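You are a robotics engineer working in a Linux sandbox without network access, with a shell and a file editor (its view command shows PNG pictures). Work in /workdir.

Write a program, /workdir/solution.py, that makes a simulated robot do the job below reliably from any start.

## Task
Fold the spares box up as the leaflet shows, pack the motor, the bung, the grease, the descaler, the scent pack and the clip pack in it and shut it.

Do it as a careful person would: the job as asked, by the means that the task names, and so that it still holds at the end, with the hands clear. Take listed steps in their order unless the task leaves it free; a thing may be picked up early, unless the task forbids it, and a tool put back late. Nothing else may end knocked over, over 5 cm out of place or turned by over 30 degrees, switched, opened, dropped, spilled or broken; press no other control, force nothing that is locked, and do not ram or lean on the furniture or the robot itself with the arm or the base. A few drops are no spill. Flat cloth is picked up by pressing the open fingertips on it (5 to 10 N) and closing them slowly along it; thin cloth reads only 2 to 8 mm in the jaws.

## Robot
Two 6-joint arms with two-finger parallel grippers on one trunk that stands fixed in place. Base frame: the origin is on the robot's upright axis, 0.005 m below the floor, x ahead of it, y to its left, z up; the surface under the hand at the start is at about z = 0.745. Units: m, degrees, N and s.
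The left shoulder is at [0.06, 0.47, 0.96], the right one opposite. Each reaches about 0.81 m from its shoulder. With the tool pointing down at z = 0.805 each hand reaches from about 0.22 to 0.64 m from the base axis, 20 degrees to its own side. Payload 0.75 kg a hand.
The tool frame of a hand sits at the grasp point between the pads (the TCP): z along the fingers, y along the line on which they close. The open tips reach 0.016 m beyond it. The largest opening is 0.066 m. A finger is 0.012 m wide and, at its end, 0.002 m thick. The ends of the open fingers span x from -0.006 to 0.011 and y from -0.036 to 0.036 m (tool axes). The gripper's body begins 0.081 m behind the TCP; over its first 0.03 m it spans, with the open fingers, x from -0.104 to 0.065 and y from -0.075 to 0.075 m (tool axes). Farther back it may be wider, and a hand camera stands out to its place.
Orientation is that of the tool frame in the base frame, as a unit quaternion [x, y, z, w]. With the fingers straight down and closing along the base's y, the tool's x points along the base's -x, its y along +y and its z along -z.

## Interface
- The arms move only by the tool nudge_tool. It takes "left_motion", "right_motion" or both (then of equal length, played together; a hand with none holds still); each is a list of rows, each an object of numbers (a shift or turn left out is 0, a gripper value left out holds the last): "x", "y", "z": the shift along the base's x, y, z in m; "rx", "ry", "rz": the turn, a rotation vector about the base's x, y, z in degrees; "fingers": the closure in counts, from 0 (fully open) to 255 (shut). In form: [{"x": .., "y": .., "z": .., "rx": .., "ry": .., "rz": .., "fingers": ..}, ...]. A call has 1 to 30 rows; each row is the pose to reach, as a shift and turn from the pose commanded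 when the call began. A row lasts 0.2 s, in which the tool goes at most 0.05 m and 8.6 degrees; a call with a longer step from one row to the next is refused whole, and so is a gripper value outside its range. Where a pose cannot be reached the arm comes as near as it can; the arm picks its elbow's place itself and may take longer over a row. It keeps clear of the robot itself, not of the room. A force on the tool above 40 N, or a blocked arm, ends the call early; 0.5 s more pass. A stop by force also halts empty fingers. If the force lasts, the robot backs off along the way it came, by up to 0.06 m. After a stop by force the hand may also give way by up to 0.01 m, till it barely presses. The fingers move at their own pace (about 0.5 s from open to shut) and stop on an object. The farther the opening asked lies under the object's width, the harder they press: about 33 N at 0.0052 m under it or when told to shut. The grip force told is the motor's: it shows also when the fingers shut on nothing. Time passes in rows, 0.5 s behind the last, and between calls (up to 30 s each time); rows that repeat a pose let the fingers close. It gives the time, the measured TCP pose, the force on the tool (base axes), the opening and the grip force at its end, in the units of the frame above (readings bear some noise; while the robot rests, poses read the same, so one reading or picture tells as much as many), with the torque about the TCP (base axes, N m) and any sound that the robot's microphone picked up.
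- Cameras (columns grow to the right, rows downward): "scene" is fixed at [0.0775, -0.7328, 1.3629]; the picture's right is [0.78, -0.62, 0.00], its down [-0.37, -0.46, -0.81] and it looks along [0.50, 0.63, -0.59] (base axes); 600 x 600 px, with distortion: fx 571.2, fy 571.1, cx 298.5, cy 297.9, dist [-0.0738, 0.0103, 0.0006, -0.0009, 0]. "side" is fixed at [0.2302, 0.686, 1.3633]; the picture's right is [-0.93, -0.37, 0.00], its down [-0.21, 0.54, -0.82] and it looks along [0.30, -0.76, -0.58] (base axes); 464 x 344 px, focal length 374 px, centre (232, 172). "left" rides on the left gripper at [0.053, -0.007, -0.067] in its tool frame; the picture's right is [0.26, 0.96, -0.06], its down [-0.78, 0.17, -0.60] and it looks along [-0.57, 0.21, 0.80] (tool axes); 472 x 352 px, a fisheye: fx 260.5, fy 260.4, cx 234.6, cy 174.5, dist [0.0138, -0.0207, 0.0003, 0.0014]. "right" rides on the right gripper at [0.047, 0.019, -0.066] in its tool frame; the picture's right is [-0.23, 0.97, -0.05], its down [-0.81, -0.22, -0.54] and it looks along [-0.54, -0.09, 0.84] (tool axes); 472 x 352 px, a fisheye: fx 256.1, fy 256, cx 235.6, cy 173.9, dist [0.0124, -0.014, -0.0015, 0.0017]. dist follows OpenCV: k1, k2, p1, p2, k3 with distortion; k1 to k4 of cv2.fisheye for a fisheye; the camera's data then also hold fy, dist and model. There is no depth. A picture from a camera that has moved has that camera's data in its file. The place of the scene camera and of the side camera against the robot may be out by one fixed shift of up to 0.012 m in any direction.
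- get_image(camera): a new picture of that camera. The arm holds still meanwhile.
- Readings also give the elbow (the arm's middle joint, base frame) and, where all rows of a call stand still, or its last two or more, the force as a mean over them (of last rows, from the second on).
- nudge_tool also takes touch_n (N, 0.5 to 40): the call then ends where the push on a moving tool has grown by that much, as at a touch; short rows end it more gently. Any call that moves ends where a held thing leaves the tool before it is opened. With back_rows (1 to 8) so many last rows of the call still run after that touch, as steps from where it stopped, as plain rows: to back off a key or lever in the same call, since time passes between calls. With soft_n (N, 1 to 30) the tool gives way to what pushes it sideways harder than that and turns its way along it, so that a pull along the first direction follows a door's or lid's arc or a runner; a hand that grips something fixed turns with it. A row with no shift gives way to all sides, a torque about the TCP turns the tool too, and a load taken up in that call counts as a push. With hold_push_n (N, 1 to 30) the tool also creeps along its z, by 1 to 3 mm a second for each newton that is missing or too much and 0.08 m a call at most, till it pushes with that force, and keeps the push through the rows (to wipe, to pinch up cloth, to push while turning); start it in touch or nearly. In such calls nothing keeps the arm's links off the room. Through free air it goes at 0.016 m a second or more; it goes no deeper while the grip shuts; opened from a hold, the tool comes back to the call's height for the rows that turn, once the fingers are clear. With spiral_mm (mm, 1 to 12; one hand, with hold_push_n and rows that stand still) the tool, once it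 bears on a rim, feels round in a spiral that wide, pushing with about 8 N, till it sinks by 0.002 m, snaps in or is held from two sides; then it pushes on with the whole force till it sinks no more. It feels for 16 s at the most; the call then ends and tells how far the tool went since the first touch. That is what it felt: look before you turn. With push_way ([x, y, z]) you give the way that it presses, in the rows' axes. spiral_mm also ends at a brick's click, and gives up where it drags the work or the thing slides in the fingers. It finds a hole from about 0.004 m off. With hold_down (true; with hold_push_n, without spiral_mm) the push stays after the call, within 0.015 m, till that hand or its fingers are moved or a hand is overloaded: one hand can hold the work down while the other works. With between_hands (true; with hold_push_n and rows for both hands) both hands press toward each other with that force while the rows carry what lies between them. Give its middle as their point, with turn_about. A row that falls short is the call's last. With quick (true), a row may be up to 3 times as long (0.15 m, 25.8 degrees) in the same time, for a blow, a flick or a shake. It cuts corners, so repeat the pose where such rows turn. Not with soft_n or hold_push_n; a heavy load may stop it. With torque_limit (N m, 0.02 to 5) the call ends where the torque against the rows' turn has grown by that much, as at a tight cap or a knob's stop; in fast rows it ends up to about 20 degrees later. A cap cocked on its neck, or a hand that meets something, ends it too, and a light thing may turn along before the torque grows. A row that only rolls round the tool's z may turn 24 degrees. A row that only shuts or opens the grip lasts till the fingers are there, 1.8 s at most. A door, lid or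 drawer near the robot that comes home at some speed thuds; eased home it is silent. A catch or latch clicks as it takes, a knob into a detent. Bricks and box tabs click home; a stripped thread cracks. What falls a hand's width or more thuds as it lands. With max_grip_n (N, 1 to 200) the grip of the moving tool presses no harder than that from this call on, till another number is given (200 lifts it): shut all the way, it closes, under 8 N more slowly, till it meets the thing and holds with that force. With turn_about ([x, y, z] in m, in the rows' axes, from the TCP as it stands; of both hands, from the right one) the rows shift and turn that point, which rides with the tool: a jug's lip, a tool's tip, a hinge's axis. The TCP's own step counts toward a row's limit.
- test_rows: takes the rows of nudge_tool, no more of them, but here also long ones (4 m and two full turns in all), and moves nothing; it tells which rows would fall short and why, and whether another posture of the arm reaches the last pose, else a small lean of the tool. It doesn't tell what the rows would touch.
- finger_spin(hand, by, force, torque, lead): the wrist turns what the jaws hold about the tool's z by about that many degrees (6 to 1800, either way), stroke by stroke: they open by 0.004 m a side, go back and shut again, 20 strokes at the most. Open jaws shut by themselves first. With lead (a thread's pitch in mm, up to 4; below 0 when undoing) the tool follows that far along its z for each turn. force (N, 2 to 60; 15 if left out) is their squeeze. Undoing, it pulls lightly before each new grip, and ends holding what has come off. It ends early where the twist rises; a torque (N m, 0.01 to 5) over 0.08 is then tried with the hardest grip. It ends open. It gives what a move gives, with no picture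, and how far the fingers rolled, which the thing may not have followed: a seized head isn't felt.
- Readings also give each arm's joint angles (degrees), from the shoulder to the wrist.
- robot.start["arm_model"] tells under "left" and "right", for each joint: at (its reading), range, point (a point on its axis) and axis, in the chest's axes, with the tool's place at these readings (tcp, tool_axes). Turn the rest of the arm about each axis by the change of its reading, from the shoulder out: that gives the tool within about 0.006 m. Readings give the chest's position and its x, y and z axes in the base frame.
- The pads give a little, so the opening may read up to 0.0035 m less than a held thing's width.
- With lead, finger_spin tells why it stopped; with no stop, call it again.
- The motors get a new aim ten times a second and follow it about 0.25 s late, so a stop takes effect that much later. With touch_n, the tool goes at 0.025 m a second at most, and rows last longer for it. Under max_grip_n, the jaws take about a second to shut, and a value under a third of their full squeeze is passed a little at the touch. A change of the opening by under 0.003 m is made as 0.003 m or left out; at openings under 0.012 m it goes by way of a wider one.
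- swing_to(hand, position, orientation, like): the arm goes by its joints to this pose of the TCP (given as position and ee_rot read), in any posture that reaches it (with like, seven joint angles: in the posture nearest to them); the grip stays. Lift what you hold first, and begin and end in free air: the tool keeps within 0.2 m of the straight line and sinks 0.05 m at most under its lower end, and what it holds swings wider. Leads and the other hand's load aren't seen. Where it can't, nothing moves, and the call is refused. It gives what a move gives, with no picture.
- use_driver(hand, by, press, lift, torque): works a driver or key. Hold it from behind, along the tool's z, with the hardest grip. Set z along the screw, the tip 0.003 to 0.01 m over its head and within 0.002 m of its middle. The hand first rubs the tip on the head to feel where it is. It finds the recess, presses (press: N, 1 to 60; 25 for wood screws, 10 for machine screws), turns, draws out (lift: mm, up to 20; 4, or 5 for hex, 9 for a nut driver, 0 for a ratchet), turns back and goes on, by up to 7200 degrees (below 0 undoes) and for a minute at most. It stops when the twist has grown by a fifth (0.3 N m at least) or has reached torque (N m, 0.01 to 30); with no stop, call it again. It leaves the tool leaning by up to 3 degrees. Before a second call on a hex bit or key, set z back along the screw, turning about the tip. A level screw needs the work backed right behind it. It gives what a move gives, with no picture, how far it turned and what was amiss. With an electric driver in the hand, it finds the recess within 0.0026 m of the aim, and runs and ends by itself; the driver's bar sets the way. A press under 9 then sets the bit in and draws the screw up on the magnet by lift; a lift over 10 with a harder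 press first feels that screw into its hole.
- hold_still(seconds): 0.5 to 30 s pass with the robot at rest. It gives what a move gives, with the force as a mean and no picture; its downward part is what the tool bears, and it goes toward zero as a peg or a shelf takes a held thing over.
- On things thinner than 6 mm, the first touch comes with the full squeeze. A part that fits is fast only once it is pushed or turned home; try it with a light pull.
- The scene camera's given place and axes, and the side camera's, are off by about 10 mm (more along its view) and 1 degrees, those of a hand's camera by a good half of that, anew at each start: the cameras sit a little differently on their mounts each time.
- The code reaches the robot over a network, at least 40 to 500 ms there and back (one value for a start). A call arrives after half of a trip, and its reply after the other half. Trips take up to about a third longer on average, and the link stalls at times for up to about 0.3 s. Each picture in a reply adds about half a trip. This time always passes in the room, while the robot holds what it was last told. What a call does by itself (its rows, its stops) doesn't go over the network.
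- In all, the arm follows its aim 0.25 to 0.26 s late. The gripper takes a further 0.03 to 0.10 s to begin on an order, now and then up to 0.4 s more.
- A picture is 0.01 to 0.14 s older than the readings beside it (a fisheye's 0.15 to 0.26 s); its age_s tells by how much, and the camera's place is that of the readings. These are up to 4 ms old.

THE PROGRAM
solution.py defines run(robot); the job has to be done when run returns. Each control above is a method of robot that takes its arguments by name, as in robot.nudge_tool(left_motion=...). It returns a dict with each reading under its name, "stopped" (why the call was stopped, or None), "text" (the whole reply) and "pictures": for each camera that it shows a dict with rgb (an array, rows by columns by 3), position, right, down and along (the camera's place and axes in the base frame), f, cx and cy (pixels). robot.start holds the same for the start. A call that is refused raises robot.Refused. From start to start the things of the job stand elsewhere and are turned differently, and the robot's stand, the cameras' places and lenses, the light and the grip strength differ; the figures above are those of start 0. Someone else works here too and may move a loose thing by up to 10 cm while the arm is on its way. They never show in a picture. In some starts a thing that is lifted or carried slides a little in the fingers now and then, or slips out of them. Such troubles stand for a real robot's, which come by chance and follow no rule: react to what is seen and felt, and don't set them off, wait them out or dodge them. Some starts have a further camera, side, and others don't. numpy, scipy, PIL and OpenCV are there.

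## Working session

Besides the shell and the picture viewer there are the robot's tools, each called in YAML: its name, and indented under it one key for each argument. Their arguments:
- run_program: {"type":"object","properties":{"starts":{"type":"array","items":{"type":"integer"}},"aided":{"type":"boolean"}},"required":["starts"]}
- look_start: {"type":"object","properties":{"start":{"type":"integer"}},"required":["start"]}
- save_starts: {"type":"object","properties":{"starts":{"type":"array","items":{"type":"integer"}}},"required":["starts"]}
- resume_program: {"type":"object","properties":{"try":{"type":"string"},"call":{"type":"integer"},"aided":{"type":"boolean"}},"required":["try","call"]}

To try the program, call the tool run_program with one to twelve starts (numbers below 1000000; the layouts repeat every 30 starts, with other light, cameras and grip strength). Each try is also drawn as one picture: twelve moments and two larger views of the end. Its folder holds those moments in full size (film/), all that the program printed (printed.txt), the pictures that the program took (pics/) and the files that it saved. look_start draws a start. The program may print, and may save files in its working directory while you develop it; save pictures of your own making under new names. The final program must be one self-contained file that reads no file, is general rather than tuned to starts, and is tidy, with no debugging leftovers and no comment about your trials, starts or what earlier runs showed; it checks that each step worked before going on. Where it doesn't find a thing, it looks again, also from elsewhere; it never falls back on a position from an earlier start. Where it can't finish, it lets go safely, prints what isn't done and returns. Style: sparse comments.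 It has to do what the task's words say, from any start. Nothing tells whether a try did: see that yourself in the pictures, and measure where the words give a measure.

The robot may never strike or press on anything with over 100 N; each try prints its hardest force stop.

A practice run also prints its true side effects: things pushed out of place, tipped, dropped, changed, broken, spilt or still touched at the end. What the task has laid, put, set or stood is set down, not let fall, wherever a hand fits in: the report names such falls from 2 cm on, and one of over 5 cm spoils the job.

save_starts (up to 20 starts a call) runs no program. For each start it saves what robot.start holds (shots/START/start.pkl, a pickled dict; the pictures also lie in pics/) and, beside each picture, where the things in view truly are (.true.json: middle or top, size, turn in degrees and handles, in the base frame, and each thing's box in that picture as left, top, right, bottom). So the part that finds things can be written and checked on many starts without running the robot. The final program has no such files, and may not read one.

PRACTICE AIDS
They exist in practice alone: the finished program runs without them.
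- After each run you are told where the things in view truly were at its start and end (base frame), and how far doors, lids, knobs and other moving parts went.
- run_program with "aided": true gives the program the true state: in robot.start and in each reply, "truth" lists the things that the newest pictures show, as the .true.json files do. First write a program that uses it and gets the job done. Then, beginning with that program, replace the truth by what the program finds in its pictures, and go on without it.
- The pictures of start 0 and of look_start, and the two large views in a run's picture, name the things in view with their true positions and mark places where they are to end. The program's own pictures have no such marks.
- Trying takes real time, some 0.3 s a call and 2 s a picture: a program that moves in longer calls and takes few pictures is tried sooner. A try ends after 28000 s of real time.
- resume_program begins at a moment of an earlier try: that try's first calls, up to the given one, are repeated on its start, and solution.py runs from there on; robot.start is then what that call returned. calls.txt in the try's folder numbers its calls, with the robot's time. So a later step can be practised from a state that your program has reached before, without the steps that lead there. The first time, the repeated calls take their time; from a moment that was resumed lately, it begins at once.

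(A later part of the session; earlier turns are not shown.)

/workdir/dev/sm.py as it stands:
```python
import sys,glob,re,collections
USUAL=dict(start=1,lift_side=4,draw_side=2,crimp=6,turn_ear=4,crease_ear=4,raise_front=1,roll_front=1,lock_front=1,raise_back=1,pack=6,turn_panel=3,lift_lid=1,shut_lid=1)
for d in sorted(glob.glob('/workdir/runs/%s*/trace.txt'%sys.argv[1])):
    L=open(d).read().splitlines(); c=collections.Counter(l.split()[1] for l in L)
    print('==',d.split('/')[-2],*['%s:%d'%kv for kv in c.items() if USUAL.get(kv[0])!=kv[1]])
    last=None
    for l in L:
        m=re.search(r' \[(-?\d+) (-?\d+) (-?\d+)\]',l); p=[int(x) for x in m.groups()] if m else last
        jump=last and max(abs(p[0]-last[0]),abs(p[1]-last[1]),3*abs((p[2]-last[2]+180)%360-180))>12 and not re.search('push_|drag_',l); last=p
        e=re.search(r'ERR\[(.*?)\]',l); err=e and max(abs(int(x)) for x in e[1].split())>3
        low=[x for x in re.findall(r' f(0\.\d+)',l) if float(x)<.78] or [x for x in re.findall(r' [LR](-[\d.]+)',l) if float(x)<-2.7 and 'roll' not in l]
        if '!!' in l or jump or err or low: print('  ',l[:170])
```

run_program:
  starts: [52,54,56,57,58,59,66,75]

```text
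start 52: the program ran to its end; ended at 1756 s after 624 calls; force stops 0; side effects: none; picture: runs/071_start52/film.png
truly, at the start (base frame, m): spares box middle [0.471, -0.054, 0.748], turned 5.0 degrees; motor middle [0.42, -0.365, 0.763], turned -4.0 degrees; spares box inside top [0.47, -0.053, 0.75], turned 5.0 degrees; bung middle [0.644, 0.286, 0.758], turned 156.0 degrees; grease middle [0.386, 0.301, 0.758], turned 112.0 degrees; descaler middle [0.598, -0.452, 0.757], turned 169.0 degrees; scent pack middle [0.534, 0.387, 0.76], turned -88.0 degrees; clip pack middle [0.597, -0.374, 0.755], turned -14.0 degrees; spares box left front ear middle [0.364, -0.172, 0.748], turned to -0.0 degrees (shut 90.0, open 0.0); spares box left lid wing middle [0.345, 0.147, 0.748], turned to 0.0 degrees (shut 90.0, open 0.0); spares box left back ear middle [0.344, 0.041, 0.748], turned to 0.0 degrees (shut 90.0, open 0.0); spares box inner wall middle [0.486, -0.218, 0.748], turned to -0.0 degrees (shut 90.0, open 0.0); spares box wall top middle [0.483, -0.19, 0.748], turned to -0.0 degrees (shut 90.0, open 0.0); spares box front wall middle [0.481, -0.161, 0.748], turned to -0.0 degrees (shut 90.0, open 0.0); spares box lid middle [0.451, 0.154, 0.748], turned to 0.0 degrees (shut 90.0, open 0.0); spares box back wall middle [0.461, 0.053, 0.748], turned to -0.0 degrees (shut 90.0, open 0.0)
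truly, at the end (base frame, m): spares box middle [0.401, -0.008, 0.748], turned 0.0 degrees; motor middle [0.402, 0.033, 0.766], turned 178.0 degrees; spares box inside top [0.401, -0.006, 0.75], turned 0.0 degrees; bung middle [0.455, 0.026, 0.761], turned 171.0 degrees; grease middle [0.348, 0.023, 0.761], turned -48.0 degrees; descaler middle [0.403, -0.037, 0.76], turned -89.0 degrees; scent pack middle [0.456, -0.035, 0.763], turned -90.0 degrees; clip pack middle [0.351, -0.036, 0.758], turned -90.0 degrees; spares box wall top middle [0.4, -0.087, 0.799], turned to 90.0 degrees (shut 90.0, open 0.0); spares box back wall middle [0.401, 0.075, 0.774], turned to 87.5 degrees (shut 90.0, open 0.0); spares box left front ear middle [0.338, -0.086, 0.774], turned to 89.6 degrees (shut 90.0, open 0.0); spares box left back ear middle [0.338, 0.071, 0.774], turned to 89.7 degrees (shut 90.0, open 0.0); spares box front wall middle [0.4, -0.09, 0.774], turned to 89.4 degrees (shut 90.0, open 0.0); spares box inner wall middle [0.4, -0.083, 0.774], turned to 89.2 degrees (shut 90.0, open 0.0); spares box lid flap middle [0.4, -0.078, 0.779], turned to 87.6 degrees (shut 90.0, open 0.0); spares box right back ear middle [0.464, 0.07, 0.774], turned to 89.7 degrees (shut 90.0, open 0.0)
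truly, parts that move: spares box left front ear turns from 90 (shut) to 0 (open) degrees: -0 at the start, -27.9 to 154.6 on the way, 89.6 at the end; spares box left lid wing turns from 90 (shut) to 0 (open) degrees: 0 at the start, -2.4 to 156.5 on the way, 89.4 at the end; spares box left back ear turns from 90 (shut) to 0 (open) degrees: 0 at the start, -27.9 to 164.8 on the way, 89.7 at the end; spares box inner wall turns from 90 (shut) to 0 (open) degrees: -0 at the start, -0 to 107.9 on the way, 89.2 at the end; spares box wall top turns from 90 (shut) to 0 (open) degrees: -0 at the start, -0 to 97.7 on the way, 90 at the end; spares box front wall turns from 90 (shut) to 0 (open) degrees: -0 at the start, -2.5 to 90.6 on the way, 89.4 at the end; spares box lid turns from 90 (shut) to 0 (open) degrees: 0 at the start, -2.2 to 92.7 on the way, 92 at the end; spares box back wall turns from 90 (shut) to 0 (open) degrees: -0 at the start, -0 to 90.6 on the way, 87.5 at the end
While packing the motor: the motor is not where it was
DONE
end call 624 sim 1756.3
real time 2489

start 54: the program ran to its end; ended at 1774 s after 660 calls; force stops 0; side effects: none; picture: runs/071_start54/film.png
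truly, at the start (base frame, m): spares box middle [0.437, -0.119, 0.742], turned -10.0 degrees; motor middle [0.462, -0.403, 0.755], turned -5.0 degrees; spares box inside top [0.437, -0.117, 0.744], turned -10.0 degrees; bung middle [0.362, 0.244, 0.752], turned 30.0 degrees; grease middle [0.525, -0.364, 0.752], turned 64.0 degrees; descaler middle [0.639, -0.252, 0.752], turned 25.0 degrees; scent pack middle [0.597, 0.292, 0.754], turned -149.0 degrees; clip pack middle [0.501, 0.389, 0.749], turned 25.0 degrees; spares box wall top middle [0.414, -0.253, 0.742], turned to -0.0 degrees (shut 90.0, open 0.0); spares box inner wall middle [0.409, -0.281, 0.742], turned to -0.0 degrees (shut 90.0, open 0.0); spares box front wall middle [0.419, -0.225, 0.742], turned to -0.0 degrees (shut 90.0, open 0.0); spares box left lid wing middle [0.369, 0.109, 0.742], turned to 0.0 degrees (shut 90.0, open 0.0); spares box right front ear middle [0.534, -0.245, 0.742], turned to -0.0 degrees (shut 90.0, open 0.0); spares box left front ear middle [0.303, -0.205, 0.742], turned to -0.0 degrees (shut 90.0, open 0.0); spares box left back ear middle [0.34, 0.006, 0.742], turned to 0.0 degrees (shut 90.0, open 0.0); spares box lid middle [0.473, 0.087, 0.742], turned to 0.0 degrees (shut 90.0, open 0.0)
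truly, at the end (base frame, m): spares box middle [0.393, -0.002, 0.742], turned 2.0 degrees; motor middle [0.395, 0.04, 0.758], turned 178.0 degrees; spares box inside top [0.393, 0.0, 0.744], turned 2.0 degrees; bung middle [0.445, 0.036, 0.755], turned -120.0 degrees; grease middle [0.341, 0.03, 0.755], turned -54.0 degrees; descaler middle [0.402, -0.028, 0.755], turned -91.0 degrees; scent pack middle [0.449, -0.023, 0.757], turned -87.0 degrees; clip pack middle [0.346, -0.028, 0.752], turned -88.0 degrees; spares box wall top middle [0.396, -0.08, 0.794], turned to 87.1 degrees (shut 90.0, open 0.0); spares box back wall middle [0.39, 0.081, 0.768], turned to 87.6 degrees (shut 90.0, open 0.0); spares box left front ear middle [0.334, -0.082, 0.768], turned to 89.6 degrees (shut 90.0, open 0.0); spares box left back ear middle [0.327, 0.074, 0.768], turned to 90.0 degrees (shut 90.0, open 0.0); spares box front wall middle [0.396, -0.083, 0.768], turned to 89.4 degrees (shut 90.0, open 0.0); spares box inner wall middle [0.396, -0.076, 0.769], turned to 92.1 degrees (shut 90.0, open 0.0); spares box lid flap middle [0.396, -0.072, 0.773], turned to 87.5 degrees (shut 90.0, open 0.0); spares box right back ear middle [0.453, 0.079, 0.768], turned to 90.1 degrees (shut 90.0, open 0.0)
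truly, parts that move: spares box wall top turns from 90 (shut) to 0 (open) degrees: -0 at the start, -0 to 97.7 on the way, 87.1 at the end; spares box inner wall turns from 90 (shut) to 0 (open) degrees: -0 at the start, -0 to 108.2 on the way, 92.1 at the end; spares box front wall turns from 90 (shut) to 0 (open) degrees: -0 at the start, -2.9 to 90.6 on the way, 89.4 at the end; spares box left lid wing turns from 90 (shut) to 0 (open) degrees: 0 at the start, -0.8 to 154 on the way, 87.9 at the end; spares box right front ear turns from 90 (shut) to 0 (open) degrees: -0 at the start, -19.1 to 154.1 on the way, 89.6 at the end; spares box left front ear turns from 90 (shut) to 0 (open) degrees: -0 at the start, -26.6 to 153.6 on the way, 89.6 at the end; spares box left back ear turns from 90 (shut) to 0 (open) degrees: 0 at the start, -26.6 to 164.1 on the way, 90 at the end; spares box lid turns from 90 (shut) to 0 (open) degrees: 0 at the start, -1.8 to 92.2 on the way, 92.1 at the end
While packing the descaler: the descaler is not where it was
DONE
end call 660 sim 1774.3
real time 2554

start 56: the program ran to its end; ended at 1745 s after 636 calls; force stops 0; side effects: none; picture: runs/071_start56/film.png
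truly, at the start (base frame, m): spares box middle [0.471, -0.003, 0.744], turned 11.0 degrees; motor middle [0.394, -0.465, 0.758], turned 177.0 degrees; spares box inside top [0.471, -0.001, 0.746], turned 11.0 degrees; bung middle [0.464, 0.45, 0.754], turned 58.0 degrees; grease middle [0.595, -0.412, 0.754], turned 17.0 degrees; descaler middle [0.414, 0.372, 0.754], turned -141.0 degrees; scent pack middle [0.349, -0.378, 0.755], turned -87.0 degrees; clip pack middle [0.659, 0.315, 0.752], turned -171.0 degrees; spares box left lid wing middle [0.326, 0.185, 0.744], turned to 0.0 degrees (shut 90.0, open 0.0); spares box left back ear middle [0.336, 0.08, 0.744], turned to 0.0 degrees (shut 90.0, open 0.0); spares box lid middle [0.432, 0.203, 0.744], turned to 0.0 degrees (shut 90.0, open 0.0); spares box back wall middle [0.451, 0.102, 0.744], turned to -0.0 degrees (shut 90.0, open 0.0); spares box left front ear middle [0.377, -0.131, 0.744], turned to -0.0 degrees (shut 90.0, open 0.0); spares box lid flap middle [0.413, 0.298, 0.744], turned to 0.0 degrees (shut 90.0, open 0.0); spares box left side middle [0.356, -0.025, 0.744], turned to 0.0 degrees (shut 90.0, open 0.0); spares box front wall middle [0.492, -0.108, 0.744], turned to -0.0 degrees (shut 90.0, open 0.0)
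truly, at the end (base frame, m): spares box middle [0.397, 0.001, 0.744], turned 2.0 degrees; motor middle [0.396, 0.041, 0.761], turned 8.0 degrees; spares box inside top [0.397, 0.003, 0.746], turned 2.0 degrees; bung middle [0.45, 0.036, 0.757], turned -105.0 degrees; grease middle [0.341, 0.027, 0.757], turned 139.0 degrees; descaler middle [0.395, -0.026, 0.757], turned -90.0 degrees; scent pack middle [0.449, -0.023, 0.758], turned 90.0 degrees; clip pack middle [0.396, -0.026, 0.777], turned 92.0 degrees; spares box wall top middle [0.399, -0.077, 0.795], turned to 89.8 degrees (shut 90.0, open 0.0); spares box back wall middle [0.395, 0.084, 0.77], turned to 87.5 degrees (shut 90.0, open 0.0); spares box left front ear middle [0.337, -0.079, 0.77], turned to 89.6 degrees (shut 90.0, open 0.0); spares box front wall middle [0.399, -0.081, 0.77], turned to 89.4 degrees (shut 90.0, open 0.0); spares box left back ear middle [0.332, 0.078, 0.77], turned to 89.9 degrees (shut 90.0, open 0.0); spares box inner wall middle [0.399, -0.074, 0.77], turned to 89.4 degrees (shut 90.0, open 0.0); spares box lid flap middle [0.399, -0.069, 0.775], turned to 87.7 degrees (shut 90.0, open 0.0); spares box right back ear middle [0.458, 0.081, 0.77], turned to 89.9 degrees (shut 90.0, open 0.0)
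truly, parts that move: spares box left lid wing turns from 90 (shut) to 0 (open) degrees: 0 at the start, -0.2 to 158.7 on the way, 90.4 at the end; spares box left back ear turns from 90 (shut) to 0 (open) degrees: 0 at the start, -28 to 164.1 on the way, 89.9 at the end; spares box lid turns from 90 (shut) to 0 (open) degrees: 0 at the start, -2.2 to 92.2 on the way, 91.9 at the end; spares box back wall turns from 90 (shut) to 0 (open) degrees: -0 at the start, -0.4 to 90.6 on the way, 87.5 at the end; spares box left front ear turns from 90 (shut) to 0 (open) degrees: -0 at the start, -29 to 152.8 on the way, 89.6 at the end; spares box lid flap turns from 90 (shut) to 0 (open) degrees: 0 at the start, 0 to 135.3 on the way, 87.7 at the end; spares box left side turns from 90 (shut) to 0 (open) degrees: 0 at the start, 0 to 147 on the way, 89.5 at the end; spares box front wall turns from 90 (shut) to 0 (open) degrees: -0 at the start, -3.1 to 90.6 on the way, 89.4 at the end
DONE
end call 636 sim 1744.6
real time 2525

start 57: the program ran to its end; ended at 1673 s after 634 calls; force stops 1, the hardest at 40 N; side effects: none; picture: runs/071_start57/film.png
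truly, at the start (base frame, m): spares box middle [0.446, 0.0, 0.743], turned -19.0 degrees; motor middle [0.328, -0.28, 0.757], turned -156.0 degrees; spares box inside top [0.446, 0.001, 0.744], turned -19.0 degrees; bung middle [0.517, 0.531, 0.752], turned 174.0 degrees; grease middle [0.552, 0.4, 0.753], turned 17.0 degrees; descaler middle [0.456, -0.313, 0.753], turned -124.0 degrees; scent pack middle [0.412, -0.216, 0.755], turned -19.0 degrees; clip pack middle [0.34, 0.51, 0.751], turned 7.0 degrees; spares box left front ear middle [0.3, -0.063, 0.743], turned to -0.0 degrees (shut 90.0, open 0.0); spares box left side middle [0.335, 0.038, 0.743], turned to 0.0 degrees (shut 90.0, open 0.0); spares box front wall middle [0.41, -0.101, 0.743], turned to -0.0 degrees (shut 90.0, open 0.0); spares box wall top middle [0.401, -0.129, 0.743], turned to -0.0 degrees (shut 90.0, open 0.0); spares box inner wall middle [0.391, -0.156, 0.743], turned to -0.0 degrees (shut 90.0, open 0.0); spares box left lid wing middle [0.415, 0.236, 0.743], turned to 0.0 degrees (shut 90.0, open 0.0); spares box lid flap middle [0.547, 0.289, 0.743], turned to 0.0 degrees (shut 90.0, open 0.0); spares box lid middle [0.514, 0.197, 0.743], turned to 0.0 degrees (shut 90.0, open 0.0)
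truly, at the end (base frame, m): spares box middle [0.396, 0.009, 0.743], turned 2.0 degrees; motor middle [0.395, 0.052, 0.76], turned 47.0 degrees; spares box inside top [0.395, 0.011, 0.744], turned 2.0 degrees; bung middle [0.448, 0.047, 0.755], turned 145.0 degrees; grease middle [0.342, 0.039, 0.756], turned 4.0 degrees; descaler middle [0.4, -0.022, 0.756], turned 90.0 degrees; scent pack middle [0.447, -0.021, 0.758], turned -89.0 degrees; clip pack middle [0.347, -0.02, 0.754], turned 92.0 degrees; spares box wall top middle [0.398, -0.069, 0.794], turned to 87.5 degrees (shut 90.0, open 0.0); spares box back wall middle [0.392, 0.092, 0.768], turned to 87.6 degrees (shut 90.0, open 0.0); spares box left back ear middle [0.33, 0.085, 0.768], turned to 90.9 degrees (shut 90.0, open 0.0); spares box left front ear middle [0.336, -0.071, 0.769], turned to 89.6 degrees (shut 90.0, open 0.0); spares box front wall middle [0.399, -0.072, 0.768], turned to 89.4 degrees (shut 90.0, open 0.0); spares box right back ear middle [0.456, 0.09, 0.769], turned to 90.5 degrees (shut 90.0, open 0.0); spares box inner wall middle [0.398, -0.065, 0.769], turned to 91.7 degrees (shut 90.0, open 0.0); spares box lid flap middle [0.398, -0.061, 0.773], turned to 87.4 degrees (shut 90.0, open 0.0)
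truly, parts that move: spares box left front ear turns from 90 (shut) to 0 (open) degrees: -0 at the start, -23.4 to 154 on the way, 89.6 at the end; spares box left side turns from 90 (shut) to 0 (open) degrees: 0 at the start, 0 to 146.6 on the way, 89.6 at the end; spares box front wall turns from 90 (shut) to 0 (open) degrees: -0 at the start, -2.6 to 90.6 on the way, 89.4 at the end; spares box wall top turns from 90 (shut) to 0 (open) degrees: -0 at the start, -0 to 97.4 on the way, 87.5 at the end; spares box inner wall turns from 90 (shut) to 0 (open) degrees: -0 at the start, -0 to 108.8 on the way, 91.7 at the end; spares box left lid wing turns from 90 (shut) to 0 (open) degrees: 0 at the start, 0 to 163.9 on the way, 95.6 at the end; spares box lid flap turns from 90 (shut) to 0 (open) degrees: 0 at the start, 0 to 134.7 on the way, 87.4 at the end; spares box lid turns from 90 (shut) to 0 (open) degrees: 0 at the start, -2.2 to 92.4 on the way, 92.3 at the end
While raising the front wall: stopped in row 4 (right hand): the force on the tool passed its limit at 40 N (t
DONE
end call 634 sim 1673.1
real time 2422

start 58: the program ran to its end; ended at 1628 s after 603 calls; force stops 0; side effects: none; picture: runs/071_start58/film.png
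truly, at the start (base frame, m): spares box middle [0.456, -0.031, 0.746], turned 24.0 degrees; motor middle [0.642, 0.147, 0.76], turned -74.0 degrees; spares box inside top [0.455, -0.029, 0.747], turned 24.0 degrees; bung middle [0.448, -0.391, 0.755], turned -16.0 degrees; grease middle [0.556, -0.319, 0.756], turned 143.0 degrees; descaler middle [0.363, -0.433, 0.755], turned 21.0 degrees; scent pack middle [0.506, 0.344, 0.758], turned 16.0 degrees; clip pack middle [0.304, 0.416, 0.753], turned 173.0 degrees; spares box left front ear middle [0.392, -0.176, 0.746], turned to -0.0 degrees (shut 90.0, open 0.0); spares box left side middle [0.348, -0.077, 0.746], turned to 0.0 degrees (shut 90.0, open 0.0); spares box left lid wing middle [0.273, 0.122, 0.746], turned to 0.0 degrees (shut 90.0, open 0.0); spares box lid middle [0.372, 0.161, 0.746], turned to 0.0 degrees (shut 90.0, open 0.0); spares box front wall middle [0.499, -0.129, 0.746], turned to -0.0 degrees (shut 90.0, open 0.0); spares box back wall middle [0.413, 0.068, 0.746], turned to -0.0 degrees (shut 90.0, open 0.0); spares box left back ear middle [0.306, 0.021, 0.746], turned to 0.0 degrees (shut 90.0, open 0.0); spares box wall top middle [0.51, -0.155, 0.746], turned to -0.0 degrees (shut 90.0, open 0.0)
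truly, at the end (base frame, m): spares box middle [0.395, 0.009, 0.746], turned 3.0 degrees; motor middle [0.397, 0.049, 0.763], turned -161.0 degrees; spares box inside top [0.395, 0.011, 0.747], turned 3.0 degrees; bung middle [0.446, 0.045, 0.758], turned 137.0 degrees; grease middle [0.334, 0.039, 0.759], turned 175.0 degrees; descaler middle [0.397, -0.018, 0.758], turned -87.0 degrees; scent pack middle [0.446, -0.012, 0.761], turned -88.0 degrees; clip pack middle [0.348, -0.019, 0.756], turned -87.0 degrees; spares box back wall middle [0.391, 0.092, 0.772], turned to 87.5 degrees (shut 90.0, open 0.0); spares box left back ear middle [0.328, 0.085, 0.772], turned to 89.6 degrees (shut 90.0, open 0.0); spares box wall top middle [0.399, -0.069, 0.797], turned to 86.0 degrees (shut 90.0, open 0.0); spares box right back ear middle [0.455, 0.091, 0.772], turned to 89.8 degrees (shut 90.0, open 0.0); spares box left front ear middle [0.337, -0.072, 0.772], turned to 89.6 degrees (shut 90.0, open 0.0); spares box front wall middle [0.4, -0.072, 0.772], turned to 89.4 degrees (shut 90.0, open 0.0); spares box lid flap middle [0.399, -0.061, 0.779], turned to 88.3 degrees (shut 90.0, open 0.0); spares box inner wall middle [0.399, -0.065, 0.772], turned to 93.2 degrees (shut 90.0, open 0.0)
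truly, parts that move: spares box left front ear turns from 90 (shut) to 0 (open) degrees: -0 at the start, -23.1 to 154 on the way, 89.6 at the end; spares box left side turns from 90 (shut) to 0 (open) degrees: 0 at the start, 0 to 144.7 on the way, 89.5 at the end; spares box left lid wing turns from 90 (shut) to 0 (open) degrees: 0 at the start, 0 to 164.3 on the way, 93.7 at the end; spares box lid turns from 90 (shut) to 0 (open) degrees: 0 at the start, -1.6 to 92.1 on the way, 91.2 at the end; spares box front wall turns from 90 (shut) to 0 (open) degrees: -0 at the start, -2.6 to 90.6 on the way, 89.4 at the end; spares box back wall turns from 90 (shut) to 0 (open) degrees: -0 at the start, -0.2 to 90.5 on the way, 87.5 at the end; spares box left back ear turns from 90 (shut) to 0 (open) degrees: 0 at the start, -22.9 to 163.9 on the way, 89.6 at the end; spares box wall top turns from 90 (shut) to 0 (open) degrees: -0 at the start, -0 to 97.4 on the way, 86 at the end
DONE
end call 603 sim 1628.1
real time 2391

start 59: the program ran to its end; ended at 2189 s after 744 calls; force stops 0; side effects: none; picture: runs/071_start59/film.png
truly, at the start (base frame, m): spares box middle [0.388, 0.036, 0.744], turned 10.0 degrees; motor middle [0.566, 0.422, 0.757], turned -169.0 degrees; spares box inside top [0.388, 0.038, 0.745], turned 10.0 degrees; bung middle [0.359, -0.385, 0.753], turned 51.0 degrees; grease middle [0.359, 0.398, 0.754], turned 70.0 degrees; descaler middle [0.548, -0.265, 0.754], turned -168.0 degrees; scent pack middle [0.395, -0.291, 0.755], turned -154.0 degrees; clip pack middle [0.511, 0.358, 0.751], turned 176.0 degrees; spares box left front ear middle [0.291, -0.09, 0.744], turned to -0.0 degrees (shut 90.0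, open 0.0); spares box wall top middle [0.411, -0.098, 0.744], turned to -0.0 degrees (shut 90.0, open 0.0); spares box front wall middle [0.406, -0.07, 0.744], turned to -0.0 degrees (shut 90.0, open 0.0); spares box inner wall middle [0.416, -0.126, 0.744], turned to -0.0 degrees (shut 90.0, open 0.0); spares box left side middle [0.273, 0.016, 0.744], turned to 0.0 degrees (shut 90.0, open 0.0); spares box right front ear middle [0.522, -0.05, 0.744], turned to -0.0 degrees (shut 90.0, open 0.0); spares box lid middle [0.353, 0.242, 0.744], turned to 0.0 degrees (shut 90.0, open 0.0); spares box back wall middle [0.37, 0.142, 0.744], turned to -0.0 degrees (shut 90.0, open 0.0)
truly, at the end (base frame, m): spares box middle [0.413, -0.004, 0.744], turned 5.0 degrees; motor middle [0.413, 0.033, 0.76], turned -75.0 degrees; spares box inside top [0.413, -0.002, 0.745], turned 5.0 degrees; bung middle [0.465, 0.034, 0.756], turned -155.0 degrees; grease middle [0.357, 0.024, 0.757], turned 18.0 degrees; descaler middle [0.413, -0.042, 0.757], turned 95.0 degrees; scent pack middle [0.465, -0.03, 0.758], turned 95.0 degrees; clip pack middle [0.413, -0.032, 0.777], turned -83.0 degrees; spares box lid flap middle [0.389, 0.282, 0.794], turned to 74.3 degrees (shut 90.0, open 0.0); spares box lid middle [0.396, 0.204, 0.763], turned to -0.9 degrees (shut 90.0, open 0.0); spares box left lid wing middle [0.289, 0.198, 0.763], turned to 0.5 degrees (shut 90.0, open 0.0); spares box right lid wing middle [0.502, 0.216, 0.763], turned to 0.1 degrees (shut 90.0, open 0.0); spares box wall top middle [0.42, -0.082, 0.795], turned to 89.5 degrees (shut 90.0, open 0.0); spares box left front ear middle [0.358, -0.087, 0.77], turned to 89.6 degrees (shut 90.0, open 0.0); spares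 box front wall middle [0.42, -0.085, 0.77], turned to 89.4 degrees (shut 90.0, open 0.0); spares box inner wall middle [0.42, -0.078, 0.77], turned to 89.7 degrees (shut 90.0, open 0.0)
truly, parts that move: spares box left front ear turns from 90 (shut) to 0 (open) degrees: -0 at the start, -24.8 to 154.3 on the way, 89.6 at the end; spares box wall top turns from 90 (shut) to 0 (open) degrees: -0 at the start, -0 to 97.6 on the way, 89.5 at the end; spares box front wall turns from 90 (shut) to 0 (open) degrees: -0 at the start, -2.6 to 90.6 on the way, 89.4 at the end; spares box inner wall turns from 90 (shut) to 0 (open) degrees: -0 at the start, -0 to 109.8 on the way, 89.7 at the end; spares box left side turns from 90 (shut) to 0 (open) degrees: 0 at the start, 0 to 145.1 on the way, 89.2 at the end; spares box right front ear turns from 90 (shut) to 0 (open) degrees: -0 at the start, -17.4 to 153.2 on the way, 89.6 at the end; spares box lid turns from 90 (shut) to 0 (open) degrees: 0 at the start, -2.1 to 3.5 on the way, -0.9 at the end; spares box back wall turns from 90 (shut) to 0 (open) degrees: -0 at the start, -0.1 to 31.8 on the way, 0.2 at the end
While packing the bung: the bung is not where it was
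While turning the wings up: the jaws missed the card
NOT DONE
end call 744 sim 2189.3
real time 3440

start 66: the program ran to its end; ended at 1865 s after 673 calls; force stops 0; side effects: none; picture: runs/071_start66/film.png
truly, at the start (base frame, m): spares box middle [0.436, -0.074, 0.741], turned -16.0 degrees; motor middle [0.591, 0.278, 0.754], turned -99.0 degrees; spares box inside top [0.437, -0.073, 0.742], turned -16.0 degrees; bung middle [0.345, 0.268, 0.75], turned -150.0 degrees; grease middle [0.329, -0.358, 0.751], turned 41.0 degrees; descaler middle [0.372, 0.404, 0.751], turned -113.0 degrees; scent pack middle [0.627, -0.24, 0.752], turned 36.0 degrees; clip pack middle [0.424, -0.437, 0.748], turned -45.0 degrees; spares box inner wall middle [0.392, -0.233, 0.741], turned to -0.0 degrees (shut 90.0, open 0.0); spares box wall top middle [0.4, -0.205, 0.741], turned to -0.0 degrees (shut 90.0, open 0.0); spares box front wall middle [0.407, -0.178, 0.741], turned to -0.0 degrees (shut 90.0, open 0.0); spares box right front ear middle [0.52, -0.209, 0.741], turned to -0.0 degrees (shut 90.0, open 0.0); spares box left back ear middle [0.352, 0.06, 0.741], turned to 0.0 degrees (shut 90.0, open 0.0); spares box left lid wing middle [0.391, 0.159, 0.741], turned to 0.0 degrees (shut 90.0, open 0.0); spares box back wall middle [0.465, 0.029, 0.741], turned to -0.0 degrees (shut 90.0, open 0.0); spares box left side middle [0.323, -0.043, 0.741], turned to 0.0 degrees (shut 90.0, open 0.0)
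truly, at the end (base frame, m): spares box middle [0.404, -0.001, 0.741], turned -1.0 degrees; motor middle [0.406, 0.04, 0.757], turned -39.0 degrees; spares box inside top [0.404, 0.001, 0.742], turned -1.0 degrees; bung middle [0.458, 0.032, 0.753], turned 39.0 degrees; grease middle [0.345, 0.027, 0.754], turned 146.0 degrees; descaler middle [0.404, -0.026, 0.754], turned 89.0 degrees; scent pack middle [0.452, -0.031, 0.755], turned 90.0 degrees; clip pack middle [0.352, -0.03, 0.751], turned -91.0 degrees; spares box wall top middle [0.403, -0.08, 0.792], turned to 81.0 degrees (shut 90.0, open 0.0); spares box lid flap middle [0.403, -0.071, 0.782], turned to 90.2 degrees (shut 90.0, open 0.0); spares box left back ear middle [0.342, 0.078, 0.767], turned to 89.4 degrees (shut 90.0, open 0.0); spares box left front ear middle [0.34, -0.079, 0.767], turned to 89.6 degrees (shut 90.0, open 0.0); spares box front wall middle [0.402, -0.083, 0.766], turned to 89.5 degrees (shut 90.0, open 0.0); spares box back wall middle [0.405, 0.082, 0.766], turned to 87.2 degrees (shut 90.0, open 0.0); spares box inner wall middle [0.403, -0.076, 0.768], turned to 98.1 degrees (shut 90.0, open 0.0); spares box right front ear middle [0.465, -0.08, 0.767], turned to 89.6 degrees (shut 90.0, open 0.0)
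truly, parts that move: spares box inner wall turns from 90 (shut) to 0 (open) degrees: -0 at the start, -0 to 107.4 on the way, 98.1 at the end; spares box wall top turns from 90 (shut) to 0 (open) degrees: -0 at the start, -0 to 97.5 on the way, 81 at the end; spares box front wall turns from 90 (shut) to 0 (open) degrees: -0 at the start, -2.3 to 90.6 on the way, 89.5 at the end; spares box right front ear turns from 90 (shut) to 0 (open) degrees: -0 at the start, -18.7 to 153.7 on the way, 89.6 at the end; spares box left back ear turns from 90 (shut) to 0 (open) degrees: 0 at the start, -24.2 to 164.1 on the way, 89.4 at the end; spares box left lid wing turns from 90 (shut) to 0 (open) degrees: 0 at the start, 0 to 161.4 on the way, 89.9 at the end; spares box back wall turns from 90 (shut) to 0 (open) degrees: -0 at the start, -0 to 90.6 on the way, 87.2 at the end; spares box left side turns from 90 (shut) to 0 (open) degrees: 0 at the start, 0 to 145 on the way, 88.7 at the end
While packing the scent pack: the scent pack is not where it was
DONE
end call 673 sim 1865.0
real time 2679

start 75: the program ran to its end; ended at 1705 s after 637 calls; force stops 0; side effects: none; picture: runs/071_start75/film.png
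truly, at the start (base frame, m): spares box middle [0.409, 0.004, 0.735], turned -25.0 degrees; motor middle [0.589, -0.252, 0.748], turned -157.0 degrees; spares box inside top [0.41, 0.006, 0.736], turned -25.0 degrees; bung middle [0.483, -0.326, 0.744], turned -107.0 degrees; grease middle [0.654, 0.224, 0.745], turned -37.0 degrees; descaler middle [0.447, 0.388, 0.744], turned 99.0 degrees; scent pack middle [0.515, 0.473, 0.746], turned -172.0 degrees; clip pack middle [0.318, -0.458, 0.742], turned 29.0 degrees; spares box inner wall middle [0.339, -0.145, 0.735], turned to -0.0 degrees (shut 90.0, open 0.0); spares box wall top middle [0.351, -0.119, 0.735], turned to -0.0 degrees (shut 90.0, open 0.0); spares box front wall middle [0.363, -0.093, 0.735], turned to -0.0 degrees (shut 90.0, open 0.0); spares box right front ear middle [0.469, -0.143, 0.735], turned to -0.0 degrees (shut 90.0, open 0.0); spares box left back ear middle [0.349, 0.151, 0.735], turned to 0.0 degrees (shut 90.0, open 0.0); spares box left side middle [0.303, 0.054, 0.735], turned to 0.0 degrees (shut 90.0, open 0.0); spares box back wall middle [0.455, 0.101, 0.735], turned to -0.0 degrees (shut 90.0, open 0.0); spares box left lid wing middle [0.404, 0.242, 0.735], turned to 0.0 degrees (shut 90.0, open 0.0)
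truly, at the end (base frame, m): spares box middle [0.4, 0.006, 0.735], turned 3.0 degrees; motor middle [0.397, 0.047, 0.751], turned -48.0 degrees; spares box inside top [0.4, 0.008, 0.736], turned 3.0 degrees; bung middle [0.45, 0.044, 0.747], turned 60.0 degrees; grease middle [0.348, 0.03, 0.748], turned 175.0 degrees; descaler middle [0.395, -0.019, 0.747], turned 94.0 degrees; scent pack middle [0.451, -0.015, 0.749], turned 93.0 degrees; clip pack middle [0.399, -0.021, 0.767], turned -87.0 degrees; spares box wall top middle [0.404, -0.072, 0.786], turned to 88.4 degrees (shut 90.0, open 0.0); spares box back wall middle [0.396, 0.089, 0.76], turned to 87.6 degrees (shut 90.0, open 0.0); spares box left back ear middle [0.333, 0.081, 0.761], turned to 90.1 degrees (shut 90.0, open 0.0); spares box left front ear middle [0.342, -0.075, 0.761], turned to 89.6 degrees (shut 90.0, open 0.0); spares box front wall middle [0.405, -0.075, 0.76], turned to 89.4 degrees (shut 90.0, open 0.0); spares box right back ear middle [0.459, 0.088, 0.761], turned to 90.0 degrees (shut 90.0, open 0.0); spares box inner wall middle [0.404, -0.068, 0.761], turned to 90.8 degrees (shut 90.0, open 0.0); spares box lid flap middle [0.404, -0.064, 0.764], turned to 87.1 degrees (shut 90.0, open 0.0)
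truly, parts that move: spares box inner wall turns from 90 (shut) to 0 (open) degrees: -0 at the start, -0 to 109.9 on the way, 90.8 at the end; spares box wall top turns from 90 (shut) to 0 (open) degrees: -0 at the start, -0 to 97.7 on the way, 88.4 at the end; spares box front wall turns from 90 (shut) to 0 (open) degrees: -0 at the start, -2.7 to 90.6 on the way, 89.4 at the end; spares box right front ear turns from 90 (shut) to 0 (open) degrees: -0 at the start, -17.8 to 154.3 on the way, 89.6 at the end; spares box left back ear turns from 90 (shut) to 0 (open) degrees: 0 at the start, -30.4 to 164.4 on the way, 90.1 at the end; spares box left side turns from 90 (shut) to 0 (open) degrees: 0 at the start, 0 to 147.6 on the way, 89.6 at the end; spares box back wall turns from 90 (shut) to 0 (open) degrees: -0 at the start, -0.3 to 90.5 on the way, 87.6 at the end; spares box left lid wing turns from 90 (shut) to 0 (open) degrees: 0 at the start, 0 to 161.3 on the way, 91.5 at the end
DONE
end call 637 sim 1704.7
real time 2456
```

```bash
cd /workdir && python3 dev/sm.py 071 | grep -v "turn_panel.* f0\.[6-9].*=" | cut -c1-200 | head -60; echo; grep -A30 "pack clip" runs/071_start59/trace.txt | cut -c1-160| head -24; tail -3 runs/071_start66/trace.txt; grep -h roll_front runs/071*/trace.txt | cut -c1-60; cat src/n_lid.py
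```

```text
== 071_start52 set_aside:1 push_blank:2 pack:7 recover:1
   #341 roll_front  L-1.0 R-0.1 [400 13 3] front=89 rim=80 inner=105 S+=89 FE+=88
   #404 pack motor R-0.1 !! the motor is not where it was !! [396 12 2]
   #566 crimp W+ 165 L-0.2 f0.77 [396 9 2] back=1 W+=90
== 071_start54 set_aside:3 push_blank:2 pack:8 recover:1
   #497 pack descaler R-0.8 !! the descaler is not where it was !! [400 11 4]
== 071_start56 set_aside:1 push_blank:2 lift_side:5 pack:7
   #531 pack clip pack L-4.0 [400 5 1]
== 071_start57 set_aside:2 push_blank:1 crimp:7 raise_front:2 recover:1
   #321 raise_front  L-0.4 R-0.7 !! stopped in row 4 (right hand): the force on the tool passed its limit at 40 !! [411 4 -3] front=9 S-=88
   #357 roll_front  L-1.0 R-0.2 [400 15 3] front=89 rim=80 inner=102 S+=89
== 071_start58 set_aside:1 push_blank:2
== 071_start59 set_aside:3 push_blank:3 raise_back:14 pack:7 recover:2 turn_panel:2
   #476 pack bung R-0.3 !! the bung is not where it was !! [394 12 3]
   #563 pack clip pack L-4.0 [390 13 3]
   #581 turn_panel W- 125 L-2.4 f0.76 !! the jaws missed the card !! [390 13 3]
   #586 recover  [405 -5 4] back=25 W-=61 W+=56
   #615 crimp W+ 172 L-0.2 f0.77 [407 -9 5] flap=72 W-=57 W+=1
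== 071_start66 set_aside:3 push_blank:3 crimp:7 pack:7 recover:1 lift_lid:2
   #290 turn_ear FE+ L-0.7 f0.76 R-0.1 [390 4 -2] FE+=53
   #387 roll_front  L-0.7 R-0.2 [398 19 2] front=89 rim=80 inner=103 FE-=89 S+=89
   #516 pack scent pack R-1.9 !! the scent pack is not where it was !! [400 16 2]
== 071_start75 set_aside:1 push_blank:3 pack:7
   #533 pack clip pack R-4.0 [400 14 2]

#563 pack clip pack L-4.0 [390 13 3]
#581 turn_panel W- 125 L-2.4 f0.76 !! the jaws missed the card !! [390 13 3]
#586 recover  [405 -5 4] back=25 W-=61 W+=56
#592 turn_panel flap 135 L-0.3 f0.78 f0.88 [409 -6 4] back=16 flap=69 W+=53
#606 crimp W+ 165 L-0.2 f0.84 [408 -8 4] back=3 lid=-4 W+=47
#615 crimp W+ 172 L-0.2 f0.77 [407 -9 5] flap=72 W-=57 W+=1
#624 raise_back  R-0.0 f0.82 L-0.3 [406 -7 5] back=11
#640 raise_back  L-0.2 [407 -7 5] back=14
#647 raise_back  L-0.2 [407 -6 5]
#656 raise_back  L-0.2 [407 -6 5] W-=54
#663 raise_back  L-0.2 [407 -7 5]
#672 raise_back  L-0.2 [407 -6 5]
#681 raise_back  L-0.2 [407 -6 5] W-=51
#690 raise_back  L-0.2 [407 -7 5]
#700 raise_back  L-0.2 [407 -7 5] back=10
#709 raise_back  L-0.3 [408 -7 5]
#716 raise_back  L-0.3 [408 -7 5] W-=48
#723 raise_back  L-0.3 [409 -7 4]
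#730 raise_back  L-0.2 [408 -8 5]
#628 crimp W- 172 L-0.0 [403 7 -0] back=1
#637 lift_lid  L-1.0 [402 3 -0] back=10
#649 shut_lid  L-0.3 [400 0 -1] back=88 lid=87 flap=88
#341 roll_front  L-1.0 R-0.1 [400 13 3] front=89 rim=80 inne
#374 roll_front  L-0.9 R-0.1 [398 11 4] front=90 rim=80 inne
#345 roll_front  L-1.1 R-0.2 [400 6 1] front=90 rim=80 inner
#357 roll_front  L-1.0 R-0.2 [400 15 3] front=89 rim=80 inne
#339 roll_front  L-0.9 R-0.1 [398 17 3] front=88 rim=80 inne
#387 roll_front  L-0.9 R-0.2 [398 12 3] front=88 rim=80 inne
#387 roll_front  L-0.7 R-0.2 [398 19 2] front=89 rim=80 inne
#346 roll_front  L-1.0 R-0.2 [396 16 3] front=89 rim=80 inne
WINGS = [("wing", 1), ("wing", -1)]
# back wall, lid (degrees), the finger's place along the lid (mm), the hand's elevation, which finger it is
LOWERING_KEYS = [(10, 0, 172, 32, -1), (0.7, 0, 150, 32, -1), (0.7, 0, 138, 32, -1), (25, 0, 130, 30, -1),
                 (55, 5, 130, 25, -1), (90, 14, 130, 4, -1), (90, 14, 68, 4, -1), (90, 14, 64, 14, -1), (90, 14, 124, 25, 1),
                 (90, 16, 50, 42, 1), (90, 40, 50, 44, 1), (90, 66, 52, 0, 1), (90, 73, 53, 0, 1), (90, 81, 54, 0, 1)]


class Closer(Builder):
    """Bends the lid's wings and flap and shuts the lid."""

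    def plan_turn(self, arm, name, spots, angle):
        """The jaws take a flap of the raised lid at a spot (radius, place along the crease) and turn it."""
        start, back = self.scene.angles[name], self.scene.angles["back"]
        grips, at = pairs(leaning(85), np.insert(np.array(spots, float) * MM, 1, 0, 1))
        best = None
        for short, sink in ((s, k) for s in (0, 10, 20, 30) for k in (0, 0.5, 0.9)):
            states = [{name: start + t * (angle - short - start), "back": back * (1 - sink * t * t)}
                      for t in (0, *np.linspace(0, 1, 7))]
            turns = np.array([self.scene.crease(name, s) @ frame(rot(EZ, s[name])) for s in states])
            paths = turns @ placed(grips, TIP, at)[:, None]
            paths[:, 0] = paths[:, 0] @ shift(-0.04 * EZ)
            merit = -0.5 * grips[:, 2, 2] ** 2 - 3 * np.linalg.norm(at - at[0], axis=1) - short / 25 - sink / 10
            i, score = self.choose(arm, paths, merit, [0.036] * 2 + [3 * MM] * 6, states, [name], 0, self.beside(arm),
                                   best.score if best else -np.inf)
            if i is not None:
                best = Stroke(arm, paths[i], 0.036, score, name=name, states=states)
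        return best

    def turn_panel(self, name, angle):
        arm, spots = self.aft, (0, 20, -20) if name == "flap" else [-name[1] * y for y in (250, 230, 205)]
        self.withdraw(self.fore)
        stroke = needed(self.plan_turn(arm, name, [(28, spot) for spot in spots], angle))
        angles = np.array([state[name] for state in stroke.states])
        self.approach(stroke)
        self.pinch(stroke)
        self.follow(arm, stroke.poses[2:], turn=5, rest=6)
        last = int(np.argmin(abs(angles - sprung_back(angles[-1] - 8))))
        self.scene.angles.update(stroke.states[last])
        self.follow(arm, stroke.poses[-2:last - 1:-1])
        self.fingers(arm, 0.02)
        arm.holds = None
        self.follow(arm, [shift(EZ * 0.03) @ stroke.poses[last] @ shift(-0.04 * EZ)])
        self.inspect(arm, name, "back", "lid")

    def plan_raise(self, arm):
        """The jaws take a wing and lift the lid by it."""
        best = None
        for name, angle in ((wing, a) for a in (85, 75, 65, 55) for wing in WINGS):
            states = [{}] + [{"back": a} for a in np.linspace(self.scene.angles["back"], angle, 7)]
            grips, at = pairs(leaning(85), [np.array([28, 0, -name[1] * y]) * MM for y in (225, 205, 190)])
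            turns = np.array([self.scene.crease(name, s) for s in states]) @ frame(rot(EZ, self.scene.angles[name]))
            paths = turns @ placed(grips, TIP, at)[:, None]
            paths[:, 0] = shift(0.035 * EZ) @ paths[:, 0]
            i, score = self.choose(arm, paths, (angle - 85) / 25 - 0.5 * grips[:, 2, 2] ** 2, [0.024] * 2 + [3 * MM] * 6,
                                   states, [name], 0, self.beside(arm), best.score if best else -np.inf)
            if i is not None:
                best = Stroke(arm, paths[i], 0.024, score, name=name)
        return best

    def lift_lid(self):
        """Bend the lid up once, so that it stays off the table and a finger can get under it."""
        arm = self.aft
        self.withdraw(self.fore)
        stroke = needed(self.plan_raise(arm))
        self.approach(stroke)
        self.pinch(stroke)
        self.follow(arm, stroke.poses[2:], step=0.015, rest=15)
        self.follow(arm, stroke.poses[-2:1:-1], step=0.015)
        self.scene.angles["back"] = 10
        self.let_go(arm)
        self.inspect(arm, "lid", "back")

    def plan_lowering(self, arm):
        """The lower finger lifts the lid, the upper one takes over, and the lower one ends behind the back wall."""
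        states = [{}] * 3 + [{"back": key[0], "lid": key[1]} for key in LOWERING_KEYS[3:]]
        H, frames = self.scene.crease("back"), []
        for raised, lid, radius, hand, finger in LOWERING_KEYS:
            tip = (rot(EZ, raised) @ [51, 0, 0] + rot(EZ, raised + lid) @ [radius, -2, 0]) * MM
            R = rot(EZ, hand or np.degrees(np.arcsin((2.5 * MM - tip[0]) / MAX_OPENING)))
            frames.append(H @ frame(R, tip - finger * R[:, 1] * MAX_OPENING / 2))
        return self.plan_jaws(arm, np.array(frames), [0], [MAX_OPENING] * len(frames), states, LID + ["table"], self.beside(arm))

    def plan_tuck(self, arm):
        """The shut fingertips push the lid's flap in behind the front wall."""
        rest = self.scene.angles["flap"]
        keys = [(66, rest, 22), (66, rest, 2), (66, (rest + 108) / 2, 2), (66, 108, 2), (72, 108, 2), (78, 106, 2)]
        states = [{"back": 90, "lid": lid, "flap": flap} for lid, flap, _ in keys]
        places = [apply(self.scene.crease("flap", s), rot(EZ, flap) @ [24, -off, 0] * MM) for s, (_, flap, off) in zip(states, keys)]
        frames = frame(self.scene.crease("back")[:3, :3] @ rot(EZ, 142), np.array(places))
        return self.plan_jaws(arm, frames, [0], [0] * len(keys), states, LID + FRONT, self.beside(arm))

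    def press_lid(self, R):
        arm, ahead = self.fore, self.scene.box[:3, 1]
        T = placed(R, TIP, apply(self.scene.box, [0, -0.055, 0.053]))
        self.follow(arm, [shift(EZ * 0.045 - ahead * 0.05) @ T, shift(EZ * 0.045) @ T], rest=0)
        self.follow(arm, [T], -3 * EZ, step=0.005)
        self.reach(arm, T, -EZ, 9)
        self.follow(arm, [shift(EZ * 0.06 - ahead * 0.05) @ T])

    def shut_lid(self):
        fore, aft, ahead = self.fore, self.aft, self.scene.box[:3, 1]
        self.withdraw(fore)
        low = needed(self.plan_lowering(aft))
        self.approach(low)
        tuck = needed(self.plan_tuck(fore))
        backstop = placed(tuck.poses[0, :3, :3], tuck.tip, apply(self.scene.box, [0, -0.086, 0.035]))
        self.travel(fore, shift(-ahead * 0.03) @ backstop, 0, near=tuck.route[0])
        self.follow(fore, [backstop])
        self.follow(aft, low.poses[1:6], step=0.012)
        self.follow(aft, low.poses[6:10], step=0.008)
        self.follow(aft, low.poses[10:12], -2 * EZ - ahead, step=0.005)
        self.reach(aft, low.poses[11], -EZ, 6)
        self.follow(fore, [shift(-ahead * 0.035) @ backstop, shift(-ahead * 0.02) @ tuck.poses[0]], rest=0)
        self.follow(fore, tuck.poses[:4], np.outer([0, 0, 1.5, 1.5], ahead), step=0.005)
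        self.reach(fore, tuck.poses[3], ahead, 7)
        self.together({aft: (low.poses[11:], -5 * EZ - 2.5 * ahead), fore: (tuck.poses[3:], fore.push)}, 5)
        self.reach(aft, low.poses[-1], -EZ, 12)
        self.follow(fore, [shift(EZ * 0.01 - ahead * 0.03) @ tuck.poses[-1]])
        self.press_lid(tuck.poses[0, :3, :3])
        self.follow(aft, [aft.tool() @ shift(-0.07 * EZ)])
        self.scene.angles.update(back=88, lid=90, flap=89)
        self.park(aft)
        self.inspect(fore, "lid", "back", "flap")
```

```bash
cd /workdir && grep -A12 "lock_front" runs/071_start59/trace.txt | cut -c1-160; grep -B1 -A3 "#321" runs/071_start57/trace.txt | cut -c1-200; sed -n 325,337p runs/071_start57/calls.txt | cut -c1-250; ls runs/071_start59 | grep -E "look_0(4[3-9]|5[89]|6[0-3])" | tr '\n' ' '
```

```text
#421 lock_front 26 R-0.3 [397 11 2] rim=90 inner=90 S-=91
#434 raise_back  R-0.0 L-0.3 [394 12 3] back=33
#455 pack motor L-0.0 [394 12 3]
#476 pack bung R-0.3 !! the bung is not where it was !! [394 12 3]
#485 recover  [390 13 3] back=28 lid=5 W-=30 W+=64
#487 pack bung R-0.6 [390 13 3]
#507 pack grease L-0.1 [390 13 3]
#527 pack descaler R-0.1 [390 13 3]
#544 pack scent pack R-1.5 [390 13 3]
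#563 pack clip pack L-4.0 [390 13 3]
#581 turn_panel W- 125 L-2.4 f0.76 !! the jaws missed the card !! [390 13 3]
#586 recover  [405 -5 4] back=25 W-=61 W+=56
#592 turn_panel flap 135 L-0.3 f0.78 f0.88 [409 -6 4] back=16 flap=69 W+=53
#312 crease_ear BE- 164 L-0.2 [411 4 -3] BE-=93
#321 raise_front  L-0.4 R-0.7 !! stopped in row 4 (right hand): the force on the tool passed its limit at 40 !! [411 4 -3] front=9 S-=88
#334 recover  [410 3 -4] front=2 BE-=91
#343 raise_front  L-0.4 R-0.7 [412 6 -4] front=40
#357 roll_front  L-1.0 R-0.2 [400 15 3] front=89 rim=80 inner=102 S+=89
325 890.4 s nudge_tool
326 897.1 s nudge_tool
327 902.6 s nudge_tool
328 902.7 s get_image
329 904.7 s nudge_tool
330 905.8 s nudge_tool
331 907.2 s nudge_tool
332 909.2 s nudge_tool
333 915.4 s nudge_tool
334 916.7 s nudge_tool
335 917.6 s nudge_tool
336 919.4 s nudge_tool
337 920.1 s nudge_tool
look_0434.pkl look_0444.pkl look_0455.pkl look_0461.pkl look_0464.pkl look_0479.pkl look_0485.pkl look_0487.pkl look_0489.pkl look_0491.pkl look_0584.pkl look_0592.pkl look_0595.pkl look_0604.pkl look_0606.pkl look_0608.pkl look_0615.pkl look_0617.pkl look_0624.pkl look_0630.pkl 
```

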